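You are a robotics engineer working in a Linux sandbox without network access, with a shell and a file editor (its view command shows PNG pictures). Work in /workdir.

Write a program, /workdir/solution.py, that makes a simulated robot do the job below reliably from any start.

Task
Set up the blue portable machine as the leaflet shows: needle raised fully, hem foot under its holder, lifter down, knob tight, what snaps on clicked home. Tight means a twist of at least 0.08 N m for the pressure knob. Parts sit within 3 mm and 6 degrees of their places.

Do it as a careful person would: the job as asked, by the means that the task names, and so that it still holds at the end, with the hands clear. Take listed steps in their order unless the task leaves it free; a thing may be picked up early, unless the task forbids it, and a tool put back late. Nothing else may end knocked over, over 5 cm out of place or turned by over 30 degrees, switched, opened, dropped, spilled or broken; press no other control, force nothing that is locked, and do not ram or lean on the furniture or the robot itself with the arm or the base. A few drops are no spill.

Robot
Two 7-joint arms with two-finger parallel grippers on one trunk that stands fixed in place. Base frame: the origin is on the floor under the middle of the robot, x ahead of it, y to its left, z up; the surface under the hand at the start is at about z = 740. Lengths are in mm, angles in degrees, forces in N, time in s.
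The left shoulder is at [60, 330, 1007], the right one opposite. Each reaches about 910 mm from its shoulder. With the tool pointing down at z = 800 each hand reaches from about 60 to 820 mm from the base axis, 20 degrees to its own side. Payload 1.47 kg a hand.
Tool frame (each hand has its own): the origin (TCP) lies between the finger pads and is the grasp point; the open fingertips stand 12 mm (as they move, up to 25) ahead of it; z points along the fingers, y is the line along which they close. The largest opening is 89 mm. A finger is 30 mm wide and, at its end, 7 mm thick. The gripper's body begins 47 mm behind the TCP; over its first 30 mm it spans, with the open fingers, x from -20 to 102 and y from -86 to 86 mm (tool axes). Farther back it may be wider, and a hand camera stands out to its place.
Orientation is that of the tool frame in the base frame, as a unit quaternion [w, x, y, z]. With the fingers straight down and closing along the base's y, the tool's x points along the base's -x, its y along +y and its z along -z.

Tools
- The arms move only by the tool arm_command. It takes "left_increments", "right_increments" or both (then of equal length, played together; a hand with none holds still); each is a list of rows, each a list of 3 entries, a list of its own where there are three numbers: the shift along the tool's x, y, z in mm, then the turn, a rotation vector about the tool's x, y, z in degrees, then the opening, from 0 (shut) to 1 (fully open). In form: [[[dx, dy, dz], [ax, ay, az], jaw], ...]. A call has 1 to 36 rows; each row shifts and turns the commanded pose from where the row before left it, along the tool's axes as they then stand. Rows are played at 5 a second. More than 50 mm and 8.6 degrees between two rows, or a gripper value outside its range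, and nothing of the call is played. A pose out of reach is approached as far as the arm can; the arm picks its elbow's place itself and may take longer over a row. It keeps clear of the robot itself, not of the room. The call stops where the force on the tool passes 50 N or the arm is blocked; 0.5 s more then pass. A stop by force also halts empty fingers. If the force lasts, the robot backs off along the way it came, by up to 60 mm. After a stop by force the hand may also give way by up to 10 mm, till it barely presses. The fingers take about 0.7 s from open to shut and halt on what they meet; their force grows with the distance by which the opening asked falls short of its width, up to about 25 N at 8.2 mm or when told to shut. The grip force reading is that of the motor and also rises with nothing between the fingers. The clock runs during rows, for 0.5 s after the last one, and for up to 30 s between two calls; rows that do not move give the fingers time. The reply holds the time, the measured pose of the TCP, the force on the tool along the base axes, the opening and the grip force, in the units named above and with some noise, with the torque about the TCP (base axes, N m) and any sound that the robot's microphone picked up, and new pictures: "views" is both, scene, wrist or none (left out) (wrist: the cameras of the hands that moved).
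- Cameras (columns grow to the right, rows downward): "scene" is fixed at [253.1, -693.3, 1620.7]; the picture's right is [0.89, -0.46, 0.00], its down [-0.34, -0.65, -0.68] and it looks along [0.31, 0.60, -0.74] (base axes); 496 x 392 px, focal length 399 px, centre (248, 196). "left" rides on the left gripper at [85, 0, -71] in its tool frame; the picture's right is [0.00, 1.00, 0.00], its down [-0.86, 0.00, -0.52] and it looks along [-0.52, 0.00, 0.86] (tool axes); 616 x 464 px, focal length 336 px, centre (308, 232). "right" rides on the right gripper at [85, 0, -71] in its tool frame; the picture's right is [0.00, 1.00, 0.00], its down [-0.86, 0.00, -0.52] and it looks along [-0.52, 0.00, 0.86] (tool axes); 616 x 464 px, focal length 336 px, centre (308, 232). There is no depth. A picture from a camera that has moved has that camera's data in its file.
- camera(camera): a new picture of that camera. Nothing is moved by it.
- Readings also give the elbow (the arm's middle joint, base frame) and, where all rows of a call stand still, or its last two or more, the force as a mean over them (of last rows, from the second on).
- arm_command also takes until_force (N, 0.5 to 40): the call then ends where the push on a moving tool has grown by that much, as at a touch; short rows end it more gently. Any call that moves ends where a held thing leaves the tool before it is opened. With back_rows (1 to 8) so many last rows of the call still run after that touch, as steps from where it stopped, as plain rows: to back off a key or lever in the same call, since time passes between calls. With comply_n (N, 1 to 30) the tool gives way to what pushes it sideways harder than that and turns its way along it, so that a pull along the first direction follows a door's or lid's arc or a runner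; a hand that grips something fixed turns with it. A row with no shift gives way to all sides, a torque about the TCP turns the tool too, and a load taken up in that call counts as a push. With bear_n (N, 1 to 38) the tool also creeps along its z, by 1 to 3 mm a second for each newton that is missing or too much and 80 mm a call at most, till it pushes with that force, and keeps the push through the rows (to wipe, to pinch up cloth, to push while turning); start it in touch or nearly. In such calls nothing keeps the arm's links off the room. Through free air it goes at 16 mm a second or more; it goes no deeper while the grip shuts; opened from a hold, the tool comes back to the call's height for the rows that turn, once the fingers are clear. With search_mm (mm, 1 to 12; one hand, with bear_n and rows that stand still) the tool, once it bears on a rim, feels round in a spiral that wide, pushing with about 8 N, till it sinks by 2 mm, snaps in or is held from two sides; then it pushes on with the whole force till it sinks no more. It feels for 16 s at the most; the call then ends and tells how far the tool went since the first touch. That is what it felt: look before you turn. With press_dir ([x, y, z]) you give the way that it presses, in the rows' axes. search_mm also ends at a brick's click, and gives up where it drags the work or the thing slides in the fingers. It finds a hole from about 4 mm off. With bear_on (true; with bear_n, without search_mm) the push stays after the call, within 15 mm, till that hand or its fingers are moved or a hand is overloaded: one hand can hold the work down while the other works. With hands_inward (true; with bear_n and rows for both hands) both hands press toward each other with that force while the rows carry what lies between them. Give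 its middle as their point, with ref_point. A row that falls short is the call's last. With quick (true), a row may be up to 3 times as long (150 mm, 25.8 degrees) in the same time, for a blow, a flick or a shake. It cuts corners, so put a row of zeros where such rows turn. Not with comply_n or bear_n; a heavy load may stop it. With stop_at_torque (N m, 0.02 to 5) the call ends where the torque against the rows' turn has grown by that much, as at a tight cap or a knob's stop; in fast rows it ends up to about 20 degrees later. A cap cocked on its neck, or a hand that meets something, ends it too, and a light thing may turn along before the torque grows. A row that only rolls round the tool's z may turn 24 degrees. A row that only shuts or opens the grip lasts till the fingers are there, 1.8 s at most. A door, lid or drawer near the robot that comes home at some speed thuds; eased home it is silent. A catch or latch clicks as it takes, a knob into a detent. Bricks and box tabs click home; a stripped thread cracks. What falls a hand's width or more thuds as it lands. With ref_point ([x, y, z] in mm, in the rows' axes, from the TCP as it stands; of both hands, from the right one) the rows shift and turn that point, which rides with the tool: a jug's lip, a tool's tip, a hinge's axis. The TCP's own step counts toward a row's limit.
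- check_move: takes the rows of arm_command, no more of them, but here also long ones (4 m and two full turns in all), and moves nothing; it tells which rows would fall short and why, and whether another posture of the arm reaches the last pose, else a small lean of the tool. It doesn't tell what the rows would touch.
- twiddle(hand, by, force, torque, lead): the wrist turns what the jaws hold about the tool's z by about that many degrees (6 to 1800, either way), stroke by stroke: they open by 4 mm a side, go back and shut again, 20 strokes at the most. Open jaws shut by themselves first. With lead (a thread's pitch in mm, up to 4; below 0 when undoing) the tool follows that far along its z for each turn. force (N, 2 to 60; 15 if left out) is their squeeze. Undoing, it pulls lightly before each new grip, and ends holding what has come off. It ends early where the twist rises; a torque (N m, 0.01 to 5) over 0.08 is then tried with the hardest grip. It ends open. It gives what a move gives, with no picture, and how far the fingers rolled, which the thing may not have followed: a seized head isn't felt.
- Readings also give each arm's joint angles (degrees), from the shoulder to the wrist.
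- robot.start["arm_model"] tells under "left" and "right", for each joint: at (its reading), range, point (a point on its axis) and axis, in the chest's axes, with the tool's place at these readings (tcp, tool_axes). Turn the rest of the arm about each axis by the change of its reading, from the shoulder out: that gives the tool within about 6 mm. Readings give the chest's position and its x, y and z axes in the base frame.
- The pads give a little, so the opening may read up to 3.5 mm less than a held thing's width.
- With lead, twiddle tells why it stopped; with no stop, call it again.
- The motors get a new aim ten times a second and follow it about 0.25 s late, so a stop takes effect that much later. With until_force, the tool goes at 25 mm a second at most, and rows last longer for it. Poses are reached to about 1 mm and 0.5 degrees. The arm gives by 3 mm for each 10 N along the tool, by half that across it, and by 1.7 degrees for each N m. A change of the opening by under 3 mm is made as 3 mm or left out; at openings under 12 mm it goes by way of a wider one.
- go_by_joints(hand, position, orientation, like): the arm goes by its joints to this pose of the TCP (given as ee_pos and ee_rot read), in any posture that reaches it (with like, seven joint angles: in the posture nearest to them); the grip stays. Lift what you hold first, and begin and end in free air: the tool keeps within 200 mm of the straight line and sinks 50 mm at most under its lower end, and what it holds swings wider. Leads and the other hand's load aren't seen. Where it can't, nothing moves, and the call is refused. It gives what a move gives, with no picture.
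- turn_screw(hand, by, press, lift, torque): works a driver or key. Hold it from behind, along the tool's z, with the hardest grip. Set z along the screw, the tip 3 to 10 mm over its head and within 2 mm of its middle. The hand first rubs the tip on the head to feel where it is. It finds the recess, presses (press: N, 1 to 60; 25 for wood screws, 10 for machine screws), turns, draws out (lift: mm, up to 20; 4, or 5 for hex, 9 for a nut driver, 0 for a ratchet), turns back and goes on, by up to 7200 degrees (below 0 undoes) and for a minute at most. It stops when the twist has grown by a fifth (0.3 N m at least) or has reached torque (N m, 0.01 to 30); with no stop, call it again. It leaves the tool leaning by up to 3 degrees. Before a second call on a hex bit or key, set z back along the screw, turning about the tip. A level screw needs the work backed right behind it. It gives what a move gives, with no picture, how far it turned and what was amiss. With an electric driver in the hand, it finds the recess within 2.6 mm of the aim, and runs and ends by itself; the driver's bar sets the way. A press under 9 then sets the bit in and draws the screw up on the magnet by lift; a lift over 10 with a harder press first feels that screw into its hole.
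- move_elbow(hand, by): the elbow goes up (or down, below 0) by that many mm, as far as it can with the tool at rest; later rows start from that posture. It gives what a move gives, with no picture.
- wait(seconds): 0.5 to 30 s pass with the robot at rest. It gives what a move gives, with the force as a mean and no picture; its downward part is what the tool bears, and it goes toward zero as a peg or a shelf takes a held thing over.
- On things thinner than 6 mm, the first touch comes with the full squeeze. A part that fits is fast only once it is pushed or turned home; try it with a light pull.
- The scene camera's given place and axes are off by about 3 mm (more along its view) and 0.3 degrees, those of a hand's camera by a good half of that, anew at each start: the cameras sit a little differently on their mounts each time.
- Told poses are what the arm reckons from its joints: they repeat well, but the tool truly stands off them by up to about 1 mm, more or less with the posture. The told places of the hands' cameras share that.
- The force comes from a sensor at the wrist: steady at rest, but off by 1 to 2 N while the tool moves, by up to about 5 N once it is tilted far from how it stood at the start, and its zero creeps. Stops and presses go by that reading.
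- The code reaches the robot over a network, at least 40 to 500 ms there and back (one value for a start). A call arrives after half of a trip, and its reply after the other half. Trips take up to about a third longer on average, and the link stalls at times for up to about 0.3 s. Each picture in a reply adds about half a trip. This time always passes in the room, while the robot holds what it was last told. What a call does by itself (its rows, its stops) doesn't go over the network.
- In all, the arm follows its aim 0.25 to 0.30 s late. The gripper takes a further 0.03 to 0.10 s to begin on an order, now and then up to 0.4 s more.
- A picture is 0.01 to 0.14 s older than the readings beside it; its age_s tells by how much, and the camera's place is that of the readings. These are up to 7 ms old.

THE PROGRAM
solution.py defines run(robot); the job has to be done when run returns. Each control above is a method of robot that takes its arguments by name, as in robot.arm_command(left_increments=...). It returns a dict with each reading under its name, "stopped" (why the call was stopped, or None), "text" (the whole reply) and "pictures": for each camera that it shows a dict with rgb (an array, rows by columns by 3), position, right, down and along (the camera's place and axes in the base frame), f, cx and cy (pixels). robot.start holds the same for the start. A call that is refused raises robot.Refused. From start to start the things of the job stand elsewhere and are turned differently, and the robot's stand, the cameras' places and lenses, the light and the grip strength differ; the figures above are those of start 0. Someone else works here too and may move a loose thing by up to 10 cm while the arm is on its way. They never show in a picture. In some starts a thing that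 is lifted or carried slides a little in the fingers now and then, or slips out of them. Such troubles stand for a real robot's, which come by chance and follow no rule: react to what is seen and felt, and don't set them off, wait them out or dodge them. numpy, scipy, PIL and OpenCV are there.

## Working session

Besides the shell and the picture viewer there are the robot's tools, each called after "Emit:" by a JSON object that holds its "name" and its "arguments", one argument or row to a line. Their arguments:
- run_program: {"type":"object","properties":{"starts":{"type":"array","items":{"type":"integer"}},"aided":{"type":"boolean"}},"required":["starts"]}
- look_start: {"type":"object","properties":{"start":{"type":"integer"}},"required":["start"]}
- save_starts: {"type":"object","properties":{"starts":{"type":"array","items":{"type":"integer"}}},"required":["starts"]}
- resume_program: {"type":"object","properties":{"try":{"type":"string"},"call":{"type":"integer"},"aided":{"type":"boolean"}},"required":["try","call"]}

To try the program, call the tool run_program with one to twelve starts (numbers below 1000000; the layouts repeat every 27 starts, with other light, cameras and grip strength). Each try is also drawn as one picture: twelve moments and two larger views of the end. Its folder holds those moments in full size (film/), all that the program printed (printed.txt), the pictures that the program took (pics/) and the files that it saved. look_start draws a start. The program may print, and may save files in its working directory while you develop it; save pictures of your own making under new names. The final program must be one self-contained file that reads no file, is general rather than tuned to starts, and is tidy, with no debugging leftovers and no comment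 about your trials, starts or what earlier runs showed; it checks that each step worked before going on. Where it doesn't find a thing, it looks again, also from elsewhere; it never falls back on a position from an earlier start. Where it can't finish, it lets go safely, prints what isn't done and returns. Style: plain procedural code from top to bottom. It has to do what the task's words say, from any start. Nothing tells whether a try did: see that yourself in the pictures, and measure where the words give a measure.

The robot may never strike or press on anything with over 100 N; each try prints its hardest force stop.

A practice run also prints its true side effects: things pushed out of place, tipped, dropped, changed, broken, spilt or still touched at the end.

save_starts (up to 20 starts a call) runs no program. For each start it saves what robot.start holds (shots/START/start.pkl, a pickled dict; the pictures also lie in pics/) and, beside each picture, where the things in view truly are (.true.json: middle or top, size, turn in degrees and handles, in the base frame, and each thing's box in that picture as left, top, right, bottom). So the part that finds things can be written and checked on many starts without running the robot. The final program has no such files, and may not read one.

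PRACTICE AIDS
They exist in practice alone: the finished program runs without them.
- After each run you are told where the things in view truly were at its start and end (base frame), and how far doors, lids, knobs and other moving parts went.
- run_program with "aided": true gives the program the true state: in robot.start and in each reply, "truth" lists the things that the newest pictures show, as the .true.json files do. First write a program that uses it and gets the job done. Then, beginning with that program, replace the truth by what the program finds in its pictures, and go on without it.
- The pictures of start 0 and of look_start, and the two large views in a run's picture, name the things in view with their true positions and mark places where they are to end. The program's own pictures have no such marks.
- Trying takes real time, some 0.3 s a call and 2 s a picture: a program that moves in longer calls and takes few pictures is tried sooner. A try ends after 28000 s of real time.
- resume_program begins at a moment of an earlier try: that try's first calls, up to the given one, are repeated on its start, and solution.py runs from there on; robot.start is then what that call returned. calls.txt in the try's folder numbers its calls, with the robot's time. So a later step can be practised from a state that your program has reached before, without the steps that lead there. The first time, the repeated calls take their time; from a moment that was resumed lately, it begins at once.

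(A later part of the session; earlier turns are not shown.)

```bash
cd /workdir; cat src/g_parts.py src/h_find.py src/i_look.py
```

```text
# ---------------------------------------------------------------- what the parts look like
# Each part's frame lies on its underside, turned as the machine's frame when the part is in its place.
# edges: what shows from above; level: the height of the main ones; drums: (radius, from, to) of round bodies;
# patches: points on and around the part with the colours that they may have; size: half length, half width, height;
# stands: the heights over the table at which the part may stand in its tray.

COLOURS = dict(white=(0.07, -0.13, 0.65, 0.17, 0.17, 0.55), pale=(0.09, -0.15, 0.5, 0.17, 0.19, 0.6),
               grey=(0.05, -0.09, -0.25, 0.13, 0.15, 0.65), dark=(0.08, -0.14, -0.8, 0.22, 0.22, 0.9),
               dim=(0, -0.1, -1.2, 0.8, 0.8, 1.7), metal=(0.08, -0.12, 0.4, 0.25, 0.28, 1.1),
               green=(-0.6, -0.58, -0.5, 0.35, 0.3, 0.8), mint=(-0.36, -0.15, -0.3, 0.28, 0.15, 1.1),
               blue=(-0.27, 0.14, 0.0, 0.24, 0.16, 1.0), wood=(0.3, -0.41, -0.3, 0.16, 0.18, 1.0),
               red=(1.1, -0.1, -0.5, 0.6, 0.4, 1.3), yellow=(0.3, -1.3, -0.3, 0.3, 0.65, 1.3))


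def ring(r, z):
    return arc(vec(0, 0, z), r, int(12 + 2.4 * r))


def round_part(rims, drums, patches, tray, stands=(4,)):
    size = np.max(drums, 0)[[0, 0, 2]]
    patches = [(ring(r, z), colour) for r, z, colour in patches] + [(ring(size[0] + 6, 0), tray + ' wood')]
    return dict(edges=np.vstack([ring(*rim) for rim in rims]), level=rims[0][1], drums=drums, patches=patches,
                size=size, boxes=[(-r, r, -r, r, low, high) for r, low, high in drums], stands=stands, yaws=[0])


def flat_part(edges, level, patches, boxes, stands, yaws):
    return dict(edges=np.vstack(edges), level=level, drums=[], patches=patches,
                size=np.max(boxes, 0)[1::2], boxes=boxes, stands=stands, yaws=yaws)


RIB = -22.9
FOOT_OUTLINE = [(17.6, 7.2), (0, 7.3), (-5.2, 7), (-10.1, 5.5), (-12.5, 3.8), (-12.4, 0.4), (-17.6, 0.3), (-17.7, -3.7),
                (-11, -3.8), (-3.4, -4.5), (-1.2, -7.3), (17.6, -7.3)]
PARTS = {
    'case': round_part([(16.15, 13), (12.25, 13)], [(16.15, 0, 13)], [(14, 13, 'dark')], 'mint'),
    'bobbin': round_part([(10.3, 11.5), (2.85, 11.5)], [(10.3, 0, 11.5)], [(6.8, 11.5, 'white'), (0.6, 11.5, 'dim')], 'mint'),
    'knob': round_part([(11, 16), (12.85, 13.8)], [(12.85, 0, 13.8), (11, 0, 16)], [(8, 16, 'metal'), (1, 16, 'metal')], 'mint'),
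    'post': round_part([(7.9, 13), (2.55, 74.3)], [(7.9, 10, 13), (2.9, 0, 74)],
                       [(5.5, 13, 'pale'), (0.5, 45, 'pale'), (0.5, 70, 'pale')], 'grey', (7,)),
    'felt': round_part([(14.9, 5), (3.3, 5)], [(14.9, 0, 5)], [(10, 5, 'green')], 'grey', (12, 4)),
    'reel': round_part([(15, 42), (4.3, 42)], [(15, 0, 42)], [(12, 42, 'white'), (7, 42, 'white')], 'grey'),
    'cap': round_part([(15.6, 4), (6.9, 14), (3, 14)], [(15.6, 0, 4), (6.9, 0, 14)], [(12, 4, 'dark'), (5, 14, 'dark')], 'grey'),
    'foot': flat_part(
        [outline([(x, y, 1.2) for x, y in FOOT_OUTLINE], 1.2), line((19, -7, 2.6), (19, 7, 2.6), 12), rectangle(-3.2, -1.1, -4.2, 2.6, 1.2, 1)], 1.2,
        [(rectangle(2, 15, -4, 5, 2), 'metal'), (line((-5, -2, 2), (-15, -1.5, 2)), 'metal')]
        + [(line(a, b), 'mint wood') for a, b in (((-18, 12, 0), (22, 12, 0)), ((-18, -12, 0), (22, -12, 0)), ((24, -9, 2), (24, 9, 2)))],
        [(-18, 19, -7.5, 7.5, 0, 5)], (16, 4), range(0, 360, 8)),
    'cover': flat_part(
        [rectangle(-24.3, 24.3, -36.5, 36.5, z) for z in (3, 0)] + [rectangle(-12.6, 12.6, RIB - 2.6, RIB + 2.6, 12, 2)], 3,
        [(rectangle(-19, 19, -12, 31, 3), 'grey'), (rectangle(-20, 20, -33, -14, 3), 'grey')]
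        + [(side, 'mint wood') for side in np.array_split(rectangle(-30, 30, -42, 42, 2), 4)],
        [(-24.3, 24.3, -36.5, 36.5, 0, 3), (-12.6, 12.6, RIB - 2.6, RIB + 2.6, 3, 12)], (0,), range(0, 180, 6)),
    'extension': flat_part(
        [line((-64.4, -28.3, 49.3), (64.4, -28.3, 49.3), 36), line((-45.4, 28.3, 49.3), (45.4, 28.3, 49.3), 26)]
        + [line((x, -28.3, 49.3), (x, 9.3, 49.3), 12) for x in (-64.4, 64.4)]
        + [arc(vec(x, 9.3, 49.3), 19, 9, a, a + 90) for x, a in ((45.4, 0), (-45.4, 90))], 49.3,
        [(rectangle(-55, 55, -20, 18, 50, 8), 'white'), (rectangle(-30, 30, -5, 5, 50, 8), 'white'),
         (rectangle(-80, 80, -44, 44, 25, 8), 'mint wood')],
        [(-65, 65, -28.5, 28.5, 0, 50)], (0,), range(0, 180, 4)),
}
ROUND = [kind for kind in PARTS if PARTS[kind]['drums']]


# ---------------------------------------------------------------- finding things

def likeness(tones, colours):
    """How well tones (red and blue over green, and brightness, as logarithms) match any of the named colours, 0 to 1."""
    ranges = [np.reshape(COLOURS[colour], (2, 3)) for colour in colours.split()]
    return np.max([np.exp(-np.sum(((tones - middle) / spread) ** 4, -1)) for middle, spread in ranges], 0)


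def coloured(pic, points, colour):
    """The share of those points in view that have the colour."""
    seen = shows(pic, points)
    return np.sum(likeness(sample(pic['tone'], project(pic, points)), colour) * seen) / max(seen.sum(), 0.3 * len(seen))


def colour_match(pic, shape, T):
    return np.prod([min(1.0, 0.1 + 1.4 * coloured(pic, at(T, p[:, :3]), colour)) for p, colour in shape['patches']])


def in_sight(points, eye, shape):
    """Which points the round bodies of a part do not hide from the eye; all in the part's frame."""
    sight, seen = eye - points, np.ones(len(points), bool)
    for r, low, high in shape['drums']:
        for z in np.linspace(low, high, 4 + int(high - low) // 3):
            s = (z - points[:, 2]) / sight[:, 2]
            seen &= (s < 1e-3) | (np.linalg.norm(points[:, :2] + s[:, None] * sight[:, :2], axis=1) > r + 0.2)
    return seen


def edges_seen(shape, T, pic):
    """The edges of a thing at pose T that the thing itself does not hide from the camera."""
    model, eye = shape['edges'], at(inv(T), pic['T'][:3, 3])
    p = model[:, :3]
    seen = in_sight(p, eye, shape)
    if not p[:, 2].all():
        wall = np.sum(np.cross(model[:, 3:], Z) * (eye - p), 1) > 0
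        seen = np.where(p[:, 2] == 0, wall, ~wall | (p[:, 2] != shape['level']))
    return model[seen]


def fit_part(pics, shape, T, spread, reaches=(4, 2.5, 1.5)):
    """The pose near T that fits the pictures, and how well; spread is in the part's axes, mm and degrees."""
    models = [edges_seen(shape, T, pic) for pic in pics]
    x, share = fit_edges(pics, lambda x: [placed(T @ nudge(x), m) for m in models], spread, reaches)
    return T @ nudge(x), share


def spots(pic, edges, z, yaws, centre, half):
    """The level poses (at height z, within half of centre) at which most of these edges lie on the picture's."""
    cell = max(0.5, np.linalg.norm(vec(*centre[:2], z) - pic['T'][:3, 3]) / pic['f'], np.abs(edges[:, :2]).max() / 45)
    n = int(np.linalg.norm(edges[:, :2], axis=1).max() / cell) + 3
    k = np.arange(-int(half / cell) - n, int(half / cell) + n + 1) * cell
    grid = np.stack(np.broadcast_arrays(centre[0] + k[:, None], centre[1] + k[None, :], z), -1)
    image = np.log(cv2.GaussianBlur(sample(pic['soft'], project(pic, grid)), (0, 0), 0.8) + 20)
    gx, gy = np.gradient(image, axis=(0, 1))
    weight = cv2.erode(shows(pic, grid).astype(np.uint8), np.ones((3, 3), np.uint8)) / (np.sum(gx ** 2 + gy ** 2, -1) + 0.004)
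    field = [(f * weight).astype(np.float32) for f in (np.sum(gy ** 2 - gx ** 2, -1), -2 * np.sum(gx * gy, -1))]
    best, turned = np.full(weight.shape, -1.0), np.zeros(weight.shape)
    for yaw in yaws:
        e = placed(flat(0, 0, 0, yaw), edges)
        kernels = np.zeros((2, 2 * n + 1, 2 * n + 1), np.float32)
        i, j = (np.round(e[:, :2] / cell).astype(int) + n).T
        for kernel, value in zip(kernels, (e[:, 3] ** 2 - e[:, 4] ** 2, 2 * e[:, 3] * e[:, 4])):
            np.add.at(kernel, (i, j), value / len(e))
        score = sum(cv2.filter2D(f, -1, kernel, borderType=cv2.BORDER_CONSTANT) for f, kernel in zip(field, kernels))
        turned[score > best] = yaw
        best = np.maximum(best, score)
    i, j = np.nonzero((best >= cv2.dilate(best, np.ones((7, 7), np.uint8))) & (best > 0.12))
    return [flat(*grid[i[m], j[m]], turned[i[m], j[m]]) for m in np.argsort(-best[i, j])[:80]]


def flips(kind):
    return (0, 180) if kind in ('cover', 'extension') else (0,)


def candidates(pic, kind, centre, half):
    """Where a part of this kind may stand in the picture, as pairs of score and pose."""
    shape, out = PARTS[kind], []
    main = shape['edges'][np.abs(shape['edges'][:, 2] - shape['level']) < 1.9]
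    lean = 8 if kind == 'cover' else 0.1
    places = spots(pic, main, TABLE + shape['stands'][0] + shape['level'], shape['yaws'], centre, half)
    places = [P @ flat(0, 0, -shape['level'], yaw) for P in places for yaw in flips(kind)]
    for T in [T for T in places if colour_match(pic, shape, T) > 0.2][:8]:
        T, share = fit_part([pic], shape, T, (3, 3, 5, lean, lean, 0.01 if kind in ROUND else 5), (5, 3, 2, 1.5))
        support = edge_support(pic, placed(T, edges_seen(shape, T, pic)))
        out.append((np.sqrt(support * share) * colour_match(pic, shape, T) * (0.8 if kind == 'knob' else 1), T))
    return out


def radius(kind):
    return PARTS[kind]['size'][:2].max()


def apart(A, B):
    return np.linalg.norm(A[:2, 3] - B[:2, 3])


def thread(pic, kind, T):
    """How red and how yellow the side of a bobbin or reel is, where it faces the camera."""
    r, _, height = PARTS[kind]['size']
    toward = np.degrees(np.arctan2(*(pic['T'][:2, 3] - T[:2, 3])[::-1]))
    points = np.vstack([arc(T[:3, 3] + k * height * Z, r - 1.2, 9, toward - 45, toward + 45)[:, :3] for k in (0.15, 0.3, 0.45)])
    return {colour: coloured(pic, points, colour) for colour in ('red', 'yellow')}


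def masked(pic, T, boxes):
    """The picture with these boxes, given in the frame T, masked."""
    pic = dict(pic, hidden=pic['hidden'].copy())
    for box in boxes:
        corners = at(T, corners_of(*box))
        edges = np.linspace(corners[:, None], corners[None], 30).reshape(-1, 3)
        front = edges[at(inv(pic['T']), edges)[:, 2] > 15]
        if len(front):
            veil(pic, front)
    return pic


def in_the_open(pic):
    """The picture with the machine and the leaflet masked."""
    return masked(masked(pic, S['machine'], BODY), S['machine'] @ LEAFLET[0], LEAFLET[1:])


def notice(pic, kinds, centre, half):
    """Bring the list of loose things up to date with the round ones and these kinds around the centre; gives those seen."""
    pic, kinds, found, kept = in_the_open(pic), sorted({*kinds, *ROUND}), [], []
    seen = [(score, kind, T) for kind in kinds for score, T in candidates(pic, kind, centre, half)]
    for score, kind, T in sorted(seen, key=lambda c: -c[0]):
        if score > 0.42 and all(apart(T, t['T']) > 0.7 * max(radius(kind), radius(t['kind'])) for t in found):
            found.append(dict(kind=kind, T=T, score=score, checked=False, **thread(pic, kind, T)))
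    for old in S['things']:
        same = [t for t in found if t['kind'] == old['kind'] and apart(t['T'], old['T']) < 12]
        for t in same:
            t.update(red=max(t['red'], old['red']), yellow=max(t['yellow'], old['yellow']), checked=old['checked'])
        near = np.linalg.norm(old['T'][:3, 3] - pic['T'][:3, 3]) < 260 and np.abs(old['T'][:2, 3] - centre[:2]).max() < half
        gone = near and old['kind'] in kinds and shows(pic, at(old['T'], PARTS[old['kind']]['edges'][:, :3])).mean() > 0.8
        if not same and not gone:
            kept.append(old)
    S['things'] = found + kept
    for t in found:
        spot = vec(*t['T'][:2, 3], TABLE)
        if coloured(pic, spot + ring(radius(t['kind']) + 8, 0)[:, :3], 'wood') < 0.3 and all(np.linalg.norm(spot - p) > 30 for p in S['trays']):
            S['trays'].append(spot)
    return found


def seen_at(pic, shape, T, z):
    """The level pose at height z that looks like T in the picture."""
    top = on_level(pic, project(pic, at(T, shape['level'] * Z)), z + shape['level'])
    return flat(*top[:2], z, yaw_of(T))


def locate(pics, kind, T):
    """The exact pose of a loose part near T, from pictures taken close by, and how well it fits."""
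    shape, pics = PARTS[kind], [in_the_open(pic) for pic in pics]
    twist = 0.01 if kind in ROUND else 4
    if kind == 'cover':
        level = [seen_at(pics[0], shape, T, TABLE + z) for z in (0, 6, 12)]
        guesses = level + [level[1] @ nudge(vec(0, 0, 2, a, b, 0)) for a, b in ((12, 0), (-12, 0), (0, 16), (0, -16))]
        fits = [fit_part(pics, shape, G @ flat(0, 0, 0, yaw), (4, 4, 6, 10, 10, 4), (8, 5, 3, 1.5)) for G in guesses for yaw in (0, 180)]
        T, share = max(fits, key=lambda fit: fit[1])
        if T[2, 2] < np.cos(np.radians(3)) or T[2, 3] > TABLE + 3:
            return T, share
    T, share = fit_part(pics, shape, flat(*T[:3, 3], yaw_of(T)), (3, 3, 5, 0.01, 0.01, twist), (7, 4, 2.5, 1.5))
    around = arc(vec(*T[:2, 3], TABLE), radius(kind) + 8, 40)[:, :3]
    on_table = max(coloured(pic, around, 'wood') for pic in pics) > 0.7
    z = TABLE + min([0] if on_table else shape['stands'], key=lambda z: abs(TABLE + z - T[2, 3]))
    if abs(z - T[2, 3]) > 6 and len(pics) > 1:
        return T, share
    return fit_part(pics, shape, seen_at(pics[-1], shape, T, z), (3, 3, 0.01, 0.01, 0.01, twist))


def machine_in(pic):
    """The middle of the largest blue patch, and the machine's pose if its top shows whole; None for what is not seen."""
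    mask = cv2.morphologyEx((likeness(pic['tone'], 'blue') > 0.4).astype(np.uint8), cv2.MORPH_OPEN, np.ones((5, 5), np.uint8))
    count, labels, stats, _ = cv2.connectedComponentsWithStats(mask)
    large = [k for k in range(1, count) if stats[k, 4] > 1500]
    if not large:
        return None, None
    points = on_level(pic, np.argwhere(np.isin(labels, large))[::7, ::-1], TABLE + TOP)[:, :2]
    (x, y), (a, b), yaw = cv2.minAreaRect(points.astype(np.float32))
    if not 255 < max(a, b) < 330:
        return vec(x, y), None
    M = flat(x, y, TABLE, (yaw + 90 * (a > b) + 90) % 180 - 90) @ flat(min(a, b) / 2 - 92.3, 108, 0)
    edges = np.vstack([TOP_LINES, STUD_EDGES, WINDER_EDGES, *SOCKET_EDGES.values()])
    guesses = [M @ flat(dx, dy, 0, dyaw) for dx in range(-9, 10, 3) for dy in range(-15, 16, 3) for dyaw in (-2, 0, 2)]
    M = guesses[np.argmax(edge_support(pic, np.array([placed(G, edges) for G in guesses]), 2.0))]
    x, share = fit_edges([pic], lambda x: [placed(M @ flat(*x), edges)], (4, 4, 0.01, 2), (6, 4, 2.5, 1.5))
    return points.mean(0), M @ flat(*x) if share > 0.45 else None


# ---------------------------------------------------------------- looking around

AROUND = [(-40, 270, 340), (0, -390, 340), (-190, -20, 340), (200, 0, 470), (200, -260, 470),
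          (-210, 270, 340), (-210, -320, 340), (60, 400, 340), (130, -480, 340), (-120, -560, 340)]


def bearing(hand, point):
    return np.degrees(np.arctan2(*(point - SHOULDER[hand])[1::-1]))


def ahead(T):
    """The level direction in which a leaning tool points."""
    return unit((T[:3, 0] + T[:3, 2]) * (1, 1, 0))


def view_pose(target, distance, R):
    """The tool's pose, with these axes, at which its camera looks at the target from that distance."""
    camera = pose(R=R) @ MOUNT
    return pose(target - camera[:3, 2] * distance - camera[:3, 3], R)


def look_at(target, distance, leans=(31, 40), hands=HANDS):
    options = [dict(hand=hand, way=[view_pose(target, distance + more, aim(heading, lean))], width=WIDEST,
                    cost=0.5 * abs(heading) + more + 3 * abs(lean - leans[0]) + 0.1 * np.linalg.norm(target - SHOULDER[hand]))
               for hand in hands for lean in leans for heading in range(-75, 76, 15) for more in (0, 70)]
    return look(begin_at(options, 'a place to look from')['hand'])


def calibrate(hand):
    for shift in (0 * X, -50 * X, 60 * Z, 80 * X):
        go(hand, shifted(here(hand), shift))
        pic = look(hand)
        mount = mount_error(pic)
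        if mount is not None:
            S[hand].update(mount=mount, cast=colour_cast(pic))
            return
    raise Trouble('the %s camera does not show its own fingers clearly' % hand)


def begin(robot):
    S.update(robot=robot, clicks=0, machine=None, things=[], trays=[], fitted=[])
    for hand in HANDS:
        S[hand] = dict(jaw=WIDEST, held=None, way=None, mount=np.zeros(6), cast=np.zeros(3))
    note(robot.start)
    for hand in HANDS:
        S[hand]['rest'] = S[hand]['joints']
    for hand in HANDS:
        rest = pose((440, 0.95 * SHOULDER[hand][1], 1130), aim(0, 31))
        S[hand]['home'] = S[hand]['rest'] = best_posture(hand, [rest], obstacles())[0]
        park(hand)
        calibrate(hand)
        park(hand)


def find_machine():
    """Look down on the table till the machine's top shows whole; gives that picture."""
    for y in (30, 250, -250):
        target = vec(590, y, TABLE)
        for distance in (500, 540, 470):
            pic = look_at(target, distance)
            middle, M = machine_in(pic)
            if M is not None:
                S['machine'] = M
                return pic
            if middle is None:
                break
            target = vec(middle[0] - 30, middle[1], TABLE)
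    raise Trouble('the blue machine is not to be seen')


def survey(x, y, distance):
    """Look for loose things around a point of the machine's frame."""
    target = at(S['machine'], (x, y, 0))
    try:
        notice(look_at(target, distance, (40, 31, 48) if x > 150 else (31, 40)), PARTS, target, 230)
    except Trouble as trouble:
        print('A view is left out:', trouble)


def thread_of(thing):
    return max(('red', 'yellow'), key=thing.get) if max(thing['red'], thing['yellow']) > 0.15 else None


def seek(step):
    """The known things that may be the step's part; looks around the machine, and at thread from the side, till there is one."""
    views = AROUND + [(x + 40, y + 50, distance - 60) for x, y, distance in AROUND]
    while True:
        things = [thing for thing in S['things'] if thing['kind'] == step['kind']]
        fitting = [thing for thing in things if thread_of(thing) == step.get('thread', thread_of(thing))]
        unsure = [thing for thing in things if not (thread_of(thing) or thing['checked'])]
        if fitting:
            return fitting
        if unsure:
            unsure[0]['checked'] = True
            notice(look_at(unsure[0]['T'][:3, 3], 200, (62, 0)), [], unsure[0]['T'][:3, 3], 130)
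        elif views:
            survey(*views.pop(0))
        else:
            raise Trouble('the %s is not to be seen' % step['name'])


def find_marks(pic, centre):
    """Correct the machine's pose by what the picture shows of it around a point of its frame."""
    M = flat(*S['machine'][:2, 3], TABLE, yaw_of(S['machine']))
    eye, marks = at(inv(M), pic['T'][:3, 3]), MARKS
    for kind, T in S['fitted']:
        if kind == 'cover':
            marks = marks[np.any(np.abs(marks[:, :2]) > (25, 37), 1) | (marks[:, 2] > TOP - 1)]
        marks = marks[in_sight(at(inv(T), marks[:, :3]), at(inv(T), eye), PARTS[kind])]
        marks = np.vstack([marks, placed(T, edges_seen(PARTS[kind], M @ T, pic))])
    marks = marks[np.all(np.abs(marks[:, :3] - centre) < (75, 75, 90), 1)]
    if centre[2] < TOP - 20:
        pic = masked(pic, M, BODY[:1])
        marks = marks[(marks[:, 2] > 25) | (centre[1] > 45)]

    def model(x):
        return placed(M @ pose(centre) @ flat(*x) @ pose(-centre), marks)

    grid = [vec(x, y, 0, 0) for x in np.arange(-6, 6.1, 0.75) for y in np.arange(-6, 6.1, 0.75)]
    support = edge_support(pic, np.array([model(x) for x in grid])) - 0.006 * np.linalg.norm(grid, axis=1)
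    x, share = fit_edges([pic], lambda x: [model(x)], (3, 3, 0.6, 0.4), (3, 2, 1.5), grid[np.argmax(support)])
    if share < 0.4:
        raise Moved('the machine does not show where it stood')
    S['machine'] = M @ pose(centre) @ flat(*x) @ pose(-centre)
    return x, share
```

```bash
cd /workdir; cat src/j_grip.py src/k_place.py
```

```text
# ---------------------------------------------------------------- taking things up

def corner_at(point, R, width):
    """The tool's pose, with these axes, that has the lower corners of the fingers on both sides of a point."""
    return pose(point - R @ vec(-15, 0, tip_depth(width)), R)


def hold(width, height, lean, x=0.0, y=0.0, yaw=0, skews=(0,), cost=0):
    """A grip in a part's frame, with the fingers' lower corner at this height on both sides of (x, y).

    The jaws may come askew by the given angles, and turn the part as they shut."""
    corner = vec(-0.5 - 15 * max(0, 1 - lean / 25), 0, height)
    G = flat(x, y, 0, yaw) @ corner_at(corner, aim(0, lean), width)
    return dict(G=G, width=width, height=height, centre=vec(x, y, 0), skews=skews, cost=cost)


def grip_way(kind, P, grip):
    """The poses from which a part at P is looked at, looked at again and gripped."""
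    T, height = P @ grip['G'], PARTS[kind]['size'][2]
    above = shifted(T, (height - grip['height'] + 12) * Z)
    first = view_pose(P[:3, 3] + height * Z - 20 * ahead(T), 160 + radius(kind), T[:3, :3])
    return [shifted(first, max(0, above[2, 3] + 10 - first[2, 3]) * Z), above, T]


def grip_options(thing, hand, grip, cost):
    kind, P, options = thing['kind'], thing['T'], []
    straight = bearing(hand, P[:3, 3]) - yaw_of(P)
    for skew in straight + np.arange(-105, 106, 15) if kind in ROUND else grip['skews']:
        first, above, T = grip_way(kind, swung(P, at(P, grip['centre']), Z, skew), grip)
        awkward = 0.4 * abs(skew - straight) if kind in ROUND else 3 * abs(skew)
        width = min(WIDEST, grip['width'] + 12 + (kind not in ROUND) * 0.5 * abs(skew))
        for start, more in ((first, 0), (shifted(above, 45 * Z), 120)):
            options.append(dict(hand=hand, way=[start, above, T], width=width, cost=cost + grip['cost'] + awkward + more,
                                thing=thing, grip=grip, skew=skew))
    return options


def holding(hand):
    held = S[hand]['held']
    if held and not held['width'] - 4.5 < S[hand]['width'] < held['width'] + 4:
        S[hand]['held'] = None
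    return bool(S[hand]['held'])


def take(step, plan):
    """From the plan's first pose, look at the thing, grip it and lift it."""
    hand, thing, grip, kind = plan['hand'], plan['thing'], plan['grip'], step['kind']
    jaws(hand, WIDEST)
    first = look(hand)
    seen = [t for t in notice(first, [kind], thing['T'][:3, 3], 130) if t['kind'] == kind and apart(t['T'], thing['T']) < 12]
    if not seen:
        S['things'] = [t for t in S['things'] if t is not thing]
        raise Trouble('the %s is not where it was seen' % step['name'])
    if thread_of(seen[0]) != step.get('thread', thread_of(seen[0])):
        raise Trouble('this %s has other thread' % kind)
    P = seen[0]['T'] = locate([first], kind, seen[0]['T'])[0]
    if kind in ROUND:
        P = flat(*P[:3, 3], yaw_of(thing['T']))
    elif abs(wrap(yaw_of(P) - yaw_of(thing['T']))) > 12 or P[:3, 2] @ thing['T'][:3, 2] < 0.99:
        raise Trouble('the %s lies otherwise than it seemed' % step['name'])
    S[hand]['jaw'] = plan['width']
    go(hand, grip_way(kind, swung(P, at(P, grip['centre']), Z, plan['skew']), grip)[1], rest=2)
    Q, share = locate([first, look(hand)], kind, P)
    if share < 0.5 or apart(P, Q) > 3:
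        raise Trouble('the %s does not stay where it was seen' % step['name'])
    Q = swung(Q, at(Q, grip['centre']), Z, plan['skew'])
    T = shifted(Q @ grip['G'], max(0, TABLE + 1.3 - Q[2, 3] - grip['height']) * Z)
    above = shifted(T, (here(hand)[2, 3] - T[2, 3]) * Z)
    go(hand, above)
    if feel(hand, T, 6, step=5) and here(hand)[2, 3] > T[2, 3] + 2:
        go(hand, above)
        raise Trouble('the fingers met something on their way to the %s' % step['name'])
    settle(hand, T)
    jaws(hand, 0)
    S[hand]['held'] = dict(kind=kind, G=inv(Q) @ here(hand), width=grip['width'], grip=grip, thing=seen[0])
    if not holding(hand):
        jaws(hand, plan['width'])
        go(hand, above)
        raise Trouble('the jaws did not shut on the %s' % step['name'])
    S['things'] = [t for t in S['things'] if t is not seen[0]]
    lift(hand, 20, step=5)
    lift(hand, 25)


def measure_held(hand, pic):
    """Find how the part truly sits in the fingers; gives the picture with the part masked."""
    if not holding(hand):
        raise Trouble('the part has left the fingers')
    held = S[hand]['held']
    shape, P = PARTS[held['kind']], pic['tool'] @ inv(held['G'])
    edges = np.vstack([ring(2.85, 74), arc(13 * Z, 7.9, 90)]) if held['kind'] == 'post' else shape['edges']
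    x, y, _ = at(inv(held['G']), edges[:, :3]).T
    shape = dict(shape, edges=edges[shows(pic, at(P, edges[:, :3])) | (x > 17) | (np.abs(y) < S[hand]['width'] / 2 - 0.7)])
    bare, twist = dict(pic, hidden=0 * pic['hidden']), 0.01 if held['kind'] in ROUND else 1.5
    Q, share = fit_part([bare], shape, P, (1.5, 0.8, 0.8, 0.4, 0.4, twist), (5, 3, 2, 1.5))
    if share < 0.5:
        guesses = [P @ nudge(vec(x, 0, z, 0, tilt, 0)) for x in range(-8, 9) for z in range(-12, 7, 3) for tilt in range(-16, 17, 4)]
        edges = edges_seen(shape, P, bare)
        P = guesses[np.argmax(edge_support(bare, np.array([placed(G, edges) for G in guesses])))]
        wide = fit_part([bare], shape, P, (1.5, 0.8, 2, 1, 3, twist))
        Q, share = wide if wide[1] > max(0.55, share + 0.2) else (Q, share)
    if share < 0.3:
        raise Trouble('the part does not show between the fingers as it should')
    held['G'] = inv(Q) @ pic['tool']
    return masked(pic, Q, shape['boxes'])


def let_go(hand, rise):
    jaws(hand, S[hand]['held']['width'] + 7)
    S[hand]['held'] = None
    lift(hand, rise, step=8)


def bare_spots(pic, reach):
    """Places in front of the machine where the picture shows nothing but table within reach."""
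    pic = in_the_open(pic)
    disc = np.vstack([ring(r, 0)[:, :3] for r in np.arange(5, reach + 1, 8)])
    spots = [at(S['machine'], (x, y, 0)) for x in range(-100, -260, -30) for y in range(-240, 280, 40)]
    return [p for p in spots if shows(pic, p + disc).mean() > 0.9 and coloured(pic, p + disc, 'wood') > 0.8
            and np.mean(likeness(sample(pic['tone'], project(pic, p + disc)), 'wood')[shows(pic, p + disc)] < 0.2) < 0.01]


def set_down(hand, regrips=()):
    """Put the held part on the bare table, so that it can be taken with one of the regrips (hand and grip) if any are given."""
    held = S[hand]['held']
    kind, options = held['kind'], []
    lean = np.degrees(np.arccos(-held['G'][2, 2]))

    def askew(arm, T):
        return abs(wrap(np.degrees(np.arctan2(*ahead(T)[1::-1])) - bearing(arm, T[:3, 3])))

    def test(option):
        thing = dict(kind=kind, T=option['P'])
        plan = choose([o for arm, grip in regrips for o in grip_options(thing, arm, grip, 0)])
        return not regrips or (plan is not None and plan['cost'] < 250)

    for y in (30, -150, 200):
        pic = look_at(at(S['machine'], (-170 - 3 * (lean - 31), y, 0)), 380, (lean,), (hand,))
        for spot in bare_spots(measure_held(hand, pic), radius(kind) + 22):
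            for P in [flat(*spot, yaw) for yaw in range(0, 360, 20)]:
                T = P @ held['G']
                costs = [askew(arm, P @ grip['G']) * (kind not in ROUND) + 0.3 * abs(np.linalg.norm((spot - SHOULDER[arm])[:2]) - 520)
                         for arm, grip in regrips]
                if askew(hand, T) < 110 or lean < 20:
                    options.append(dict(hand=hand, way=[shifted(T, 40 * Z), T], width=held['width'] + 7, cost=1.5 * min(costs, default=0), P=P, test=test))
        if choose(options):
            break
    plan = begin_at(options, 'a bare place on the table')
    measure_held(hand, look(hand))
    T = plan['P'] @ held['G']
    go(hand, shifted(T, 8 * Z))
    feel(hand, shifted(T, -3 * Z), 4)
    P = here(hand) @ inv(held['G'])
    let_go(hand, PARTS[kind]['size'][2] + 15)
    S['things'].append({**held['thing'], 'T': flat(*P[:2, 3], TABLE, yaw_of(P))})


def fetch(step):
    """Take the step's part in a grip with which it can be put in place, by way of the table if need be; gives the hand."""
    onward = {}
    for hand in HANDS:
        for k, grip in enumerate(step['holds']):
            plan = choose(seat_options(step, hand, grip), False)
            onward[hand, k] = 0.5 * plan['cost'] if plan else None
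    final = [(hand, step['holds'][k]) for (hand, k), cost in onward.items() if cost is not None]
    for _ in range(4):
        for hand in filter(holding, HANDS):
            if any(hand == arm and S[hand]['held']['grip'] is grip for arm, grip in final):
                return hand
            set_down(hand, final)
        options = []
        for thing in seek(step):
            doubt = 150 * max(0, 0.8 - thing['score'])
            for (hand, k), cost in onward.items():
                options += grip_options(thing, hand, step['holds'][k], doubt + (400 if cost is None else cost))
            for hand in HANDS:
                for grip in step['other_holds']:
                    options += grip_options(thing, hand, grip, doubt + 400)
        take(step, begin_at(options, 'the ' + step['name']))
    raise Trouble('the %s cannot be gripped as it has to be' % step['name'])
# ---------------------------------------------------------------- putting parts in place

def seat_way(step, T):
    """The poses from which the tool looks at a seat, stands over it, and is at it."""
    above = shifted(T, step['rise'] * Z)
    return [shifted(above, step['up'] * Z - step['back'] * ahead(T)), above, T]


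def seat_options(step, hand, grip):
    seat, options = S['machine'] @ step['seat'] @ flat(0, step['slide'], 0), []
    straight = bearing(hand, seat[:3, 3]) - yaw_of(seat)
    for yaw in straight + np.arange(-60, 61, 10) if step['free'] else [0]:
        T = seat @ flat(0, 0, 0, yaw) @ grip['G']
        way = seat_way(step, T) + [swung(T, seat[:3, 3], Z, a) for a in step['swings']]
        options.append(dict(hand=hand, way=way, width=grip['width'] + 7, yaw=yaw, cost=0.4 * abs(yaw - straight) * step['free']))
    return options


def line_up(hand, step):
    """Bring the held part near its seat and measure both in one picture; gives the part's pose when it is there."""
    plan = begin_at(seat_options(step, hand, S[hand]['held']), 'the place of the ' + step['name'], False)
    find_marks(measure_held(hand, look(hand)), step['seat'][:3, 3])
    step.update(plan=plan, held=S[hand]['held'], clicks=S['clicks'])
    return S['machine'] @ step['seat'] @ flat(0, step['slide'], 0, plan['yaw'])


def height_over(hand, P):
    """How high the held part is over the pose P."""
    return (here(hand) @ inv(S[hand]['held']['G']))[2, 3] - P[2, 3]


def push_home(hand, T, direction, force):
    """Push along a direction with this force, going no farther beyond T than the arm gives under it."""
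    feel(hand, shifted(here(hand), ((T[:3, 3] - here(hand)[:3, 3]) @ direction + 3 + 0.5 * force) * direction), force, step=1.5)


def put_on(hand, step):
    """Lower the held part to its seat, feeling for the way in if it lands on a rim; push it home and leave it there."""
    P, held = line_up(hand, step), S[hand]['held']
    go(hand, shifted(P @ held['G'], step['rise'] * Z), rest=1)
    measure_held(hand, look(hand))
    T = P @ held['G']
    go(hand, shifted(T, (step['entry'] + 3) * Z), step=8, rest=1)
    settle(hand, shifted(T, (step['entry'] + 3) * Z))
    for tries_left in (2, 1, 0):
        feel(hand, shifted(here(hand), (-step['past'] - height_over(hand, P)) * Z), 6)
        if height_over(hand, P) < step['stuck']:
            break
        if not tries_left:
            raise Trouble('the %s does not go in' % step['name'])
        feel_round(hand)
    if step['push']:
        push_home(hand, T, -Z, step['push'])
    let_go(hand, step['rise'] - height_over(hand, P))
    go(hand, seat_way(step, T)[0])


def inspect(step):
    """Look at a part that was left at its seat; gives the hand that did, and the part's pose in the seat's frame."""
    hand, kind = step['plan']['hand'], step['kind']
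    options = [o for o in seat_options(step, hand, step['held']) if abs(o['yaw'] - step['plan']['yaw']) < 6]
    begin_at(options, 'the place of the ' + step['name'], False)
    seat = S['machine'] @ step['seat']
    pic = masked(look(hand), S['machine'], BODY[:int(seat[2, 3] < TABLE + 100)])
    spread = (2, 2, 2, 1, 1, 0.01 if kind in ROUND else 3)
    guesses = {(0, 0), (0, step['stuck'] / 2), (0, step['stuck']), (step['slide'] / 2, 0), (step['slide'], 0)}
    Q, share = max([fit_part([pic], PARTS[kind], seat @ flat(0, y, z), spread, (6, 4, 2.5, 1.5)) for y, z in guesses], key=lambda fit: fit[1])
    if share < 0.4:
        step['held'] = None
        raise Trouble('the %s does not show in its place' % step['name'])
    return hand, inv(seat) @ Q


def note_fitted(step, D):
    """Accept a part whose pose in its seat's frame is D, if that is near enough."""
    if np.linalg.norm(D[:2, 3]) > 2.5 or abs(D[2, 3]) > 3.5 or (step['kind'] not in ROUND and abs(yaw_of(D)) > 5):
        raise Trouble('the %s is not quite in its place' % step['name'])
    S['fitted'].append((step['kind'], step['seat'] @ flat(D[0, 3], D[1, 3], 0)))


def press_on(hand, step, force):
    """Press with the fingertips on the part at its seat."""
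    gap, height = step['press']
    way = seat_way(step, corner_at(at(S['machine'] @ step['seat'], (0, 0, height - 1)), here(hand)[:3, :3], gap))
    S[hand]['jaw'], S[hand]['way'] = gap, way
    go(hand, way[0], way[1], step=12)
    feel(hand, way[2], 5, step=5)
    push_home(hand, way[2], -Z, force)
    go(hand, way[1], step=8)
    S[hand]['jaw'] = step['held']['width'] + 7
    go(hand, seat_way(step, S['machine'] @ step['seat'] @ flat(0, 0, 0, step['plan']['yaw']) @ step['held']['G'])[0])


def see_home(step):
    """Check a part at its seat, and press on it if it stands high or has not clicked as it should."""
    hand, D = inspect(step)
    for force in (28, 36):
        silent = step['snaps'] and S['clicks'] == step['clicks']
        if step['press'] and (silent or D[2, 3] > 3) and np.linalg.norm(D[:2, 3]) < 4:
            press_on(hand, step, force if step['snaps'] else 10)
            hand, D = inspect(step)
    if step['snaps'] and S['clicks'] == step['clicks']:
        raise Trouble('the %s does not click' % step['name'])
    note_fitted(step, D)


def wrench(hand):
    """Force and torque on the tool, in its own axes."""
    return np.array([S[hand]['force'], S[hand]['torque']]) @ here(hand)[:3, :3]


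def twist_on(hand, centre, idle):
    """The twist about the upright through centre that resists a clockwise turn; idle is the wrench of the open hand."""
    force, torque = (wrench(hand) - idle) @ here(hand)[:3, :3].T
    return (torque + np.cross(here(hand)[:3, 3] - centre, force) / 1000)[2]


def tighten(step):
    """Turn the knob on its stud, stroke by stroke, till two strokes in a row find it tight."""
    hand, D = inspect(step)
    half, width, grip = step['swings'][0], step['held']['width'], step['held']['grip']
    P = S['machine'] @ step['seat'] @ flat(0, 0, 0, step['plan']['yaw'])
    middle, centre, high = P @ grip['G'], P[:3, 3], np.clip(D[2, 3], 2, 8)
    way, angle, tight = seat_way(step, middle), 0, 0

    def arc_to(end):
        return [shifted(swung(middle, centre, Z, a), high * Z) for a in np.linspace(angle, end, int(abs(end - angle) / 8) + 2)[1:]]

    S[hand]['jaw'] = width + 8
    go(hand, way[1], step=12)
    if feel(hand, shifted(middle, high * Z), 6):
        raise Trouble('the fingers met something on their way to the knob')
    for _ in range(45):
        go(hand, *arc_to(half), degrees=8.5, rest=2)
        angle, idle = half, wrench(hand)
        if abs(jaws(hand, 0) - width) > 4:
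            raise Trouble('the knob is not between the fingers')
        held_back = glide(hand, *arc_to(-half), degrees=8.5, stop_at_torque=0.13)['stopped']
        for _ in range(5 if held_back else 0):
            glide(hand, swung(here(hand), centre, Z, -2), rest=3)
            if twist_on(hand, centre, idle) > 0.15:
                break
        tight = tight + 1 if held_back and twist_on(hand, centre, idle) > 0.12 else 0
        angle = wrap(yaw_of(here(hand) @ inv(middle)))
        high = max(2, high - (half - angle) / 450)
        jaws(hand, width + 8)
        if tight == 2:
            break
    lift(hand, step['rise'] - high, step=8)
    go(hand, way[1], way[0])
    if tight < 2:
        raise Trouble('the knob does not get tight')
    note_fitted(step, inspect(step)[1])


def push_along(step):
    """Push the extension along its rail with the side of the shut fingers till it clicks."""
    _, D = inspect(step)
    if S['clicks'] == step['clicks'] or D[1, 3] > 2.5:
        M, options = S['machine'], []
        left, thing = M[:3, 1], dict(kind='extension', T=M @ step['seat'] @ D)
        for hand in HANDS:
            for lean in (0, 15, 30):
                for tilt in (20, 30, 40):
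                    T = shifted(corner_at(at(M @ step['seat'], (10, 28.5, 16)), M[:3, :3] @ turn(X, -tilt) @ aim(0, lean), 0), 8 * left)
                    clear = shifted(T, (max(0, D[1, 3]) + 12) * left)
                    options.append(dict(hand=hand, way=[shifted(clear, 70 * Z), clear, T], width=0, cost=lean + abs(tilt - 30), thing=thing))
        S['things'].append(dict(step['held']['thing'], T=thing['T']))
        try:
            plan = begin_at([dict(option, thing=S['things'][-1]) for option in options], 'the side of the extension', False)
            hand, (above, clear, T) = plan['hand'], plan['way']
            jaws(hand, 0)
            go(hand, clear, step=12)
            feel(hand, T, 5)
            push_home(hand, T, -left, 30)
            go(hand, clear, above, step=12)
            jaws(hand, WIDEST)
        finally:
            S['things'].pop()
        _, D = inspect(step)
    if S['clicks'] == step['clicks']:
        raise Moved('the extension does not click')
    note_fitted(step, D)


def slip_under(hand, step):
    """Slide the foot, toe to the front, along the needle plate till it is under its holder."""
    P = line_up(hand, step)
    T, forward = P @ S[hand]['held']['G'], S['machine'][:3, 0]
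    way = S[hand]['way'] = [seat_way(step, T)[0], shifted(T, 4 * Z - 30 * forward), T]
    go(hand, shifted(T, 6 * Z - 32 * forward), rest=1)
    find_marks(measure_held(hand, look(hand)), step['seat'][:3, 3])
    T = S['machine'] @ step['seat'] @ S[hand]['held']['G']
    go(hand, shifted(T, 2.5 * Z - 30 * forward))
    if feel(hand, shifted(T, 2.5 * Z), 5):
        raise Trouble('the foot meets something on its way under the holder')
    settle(hand, shifted(T, 2.5 * Z))
    feel(hand, shifted(T, -2 * Z), 4, step=1.5)
    lift(hand, 0.5)
    jaws(hand, S[hand]['held']['width'] + 4)
    S[hand]['held'] = None
    go(hand, shifted(T, 3 * Z), shifted(T, 4 * Z - 15 * forward), shifted(T, 12 * Z - 30 * forward), step=5)
    go(hand, way[0])
```

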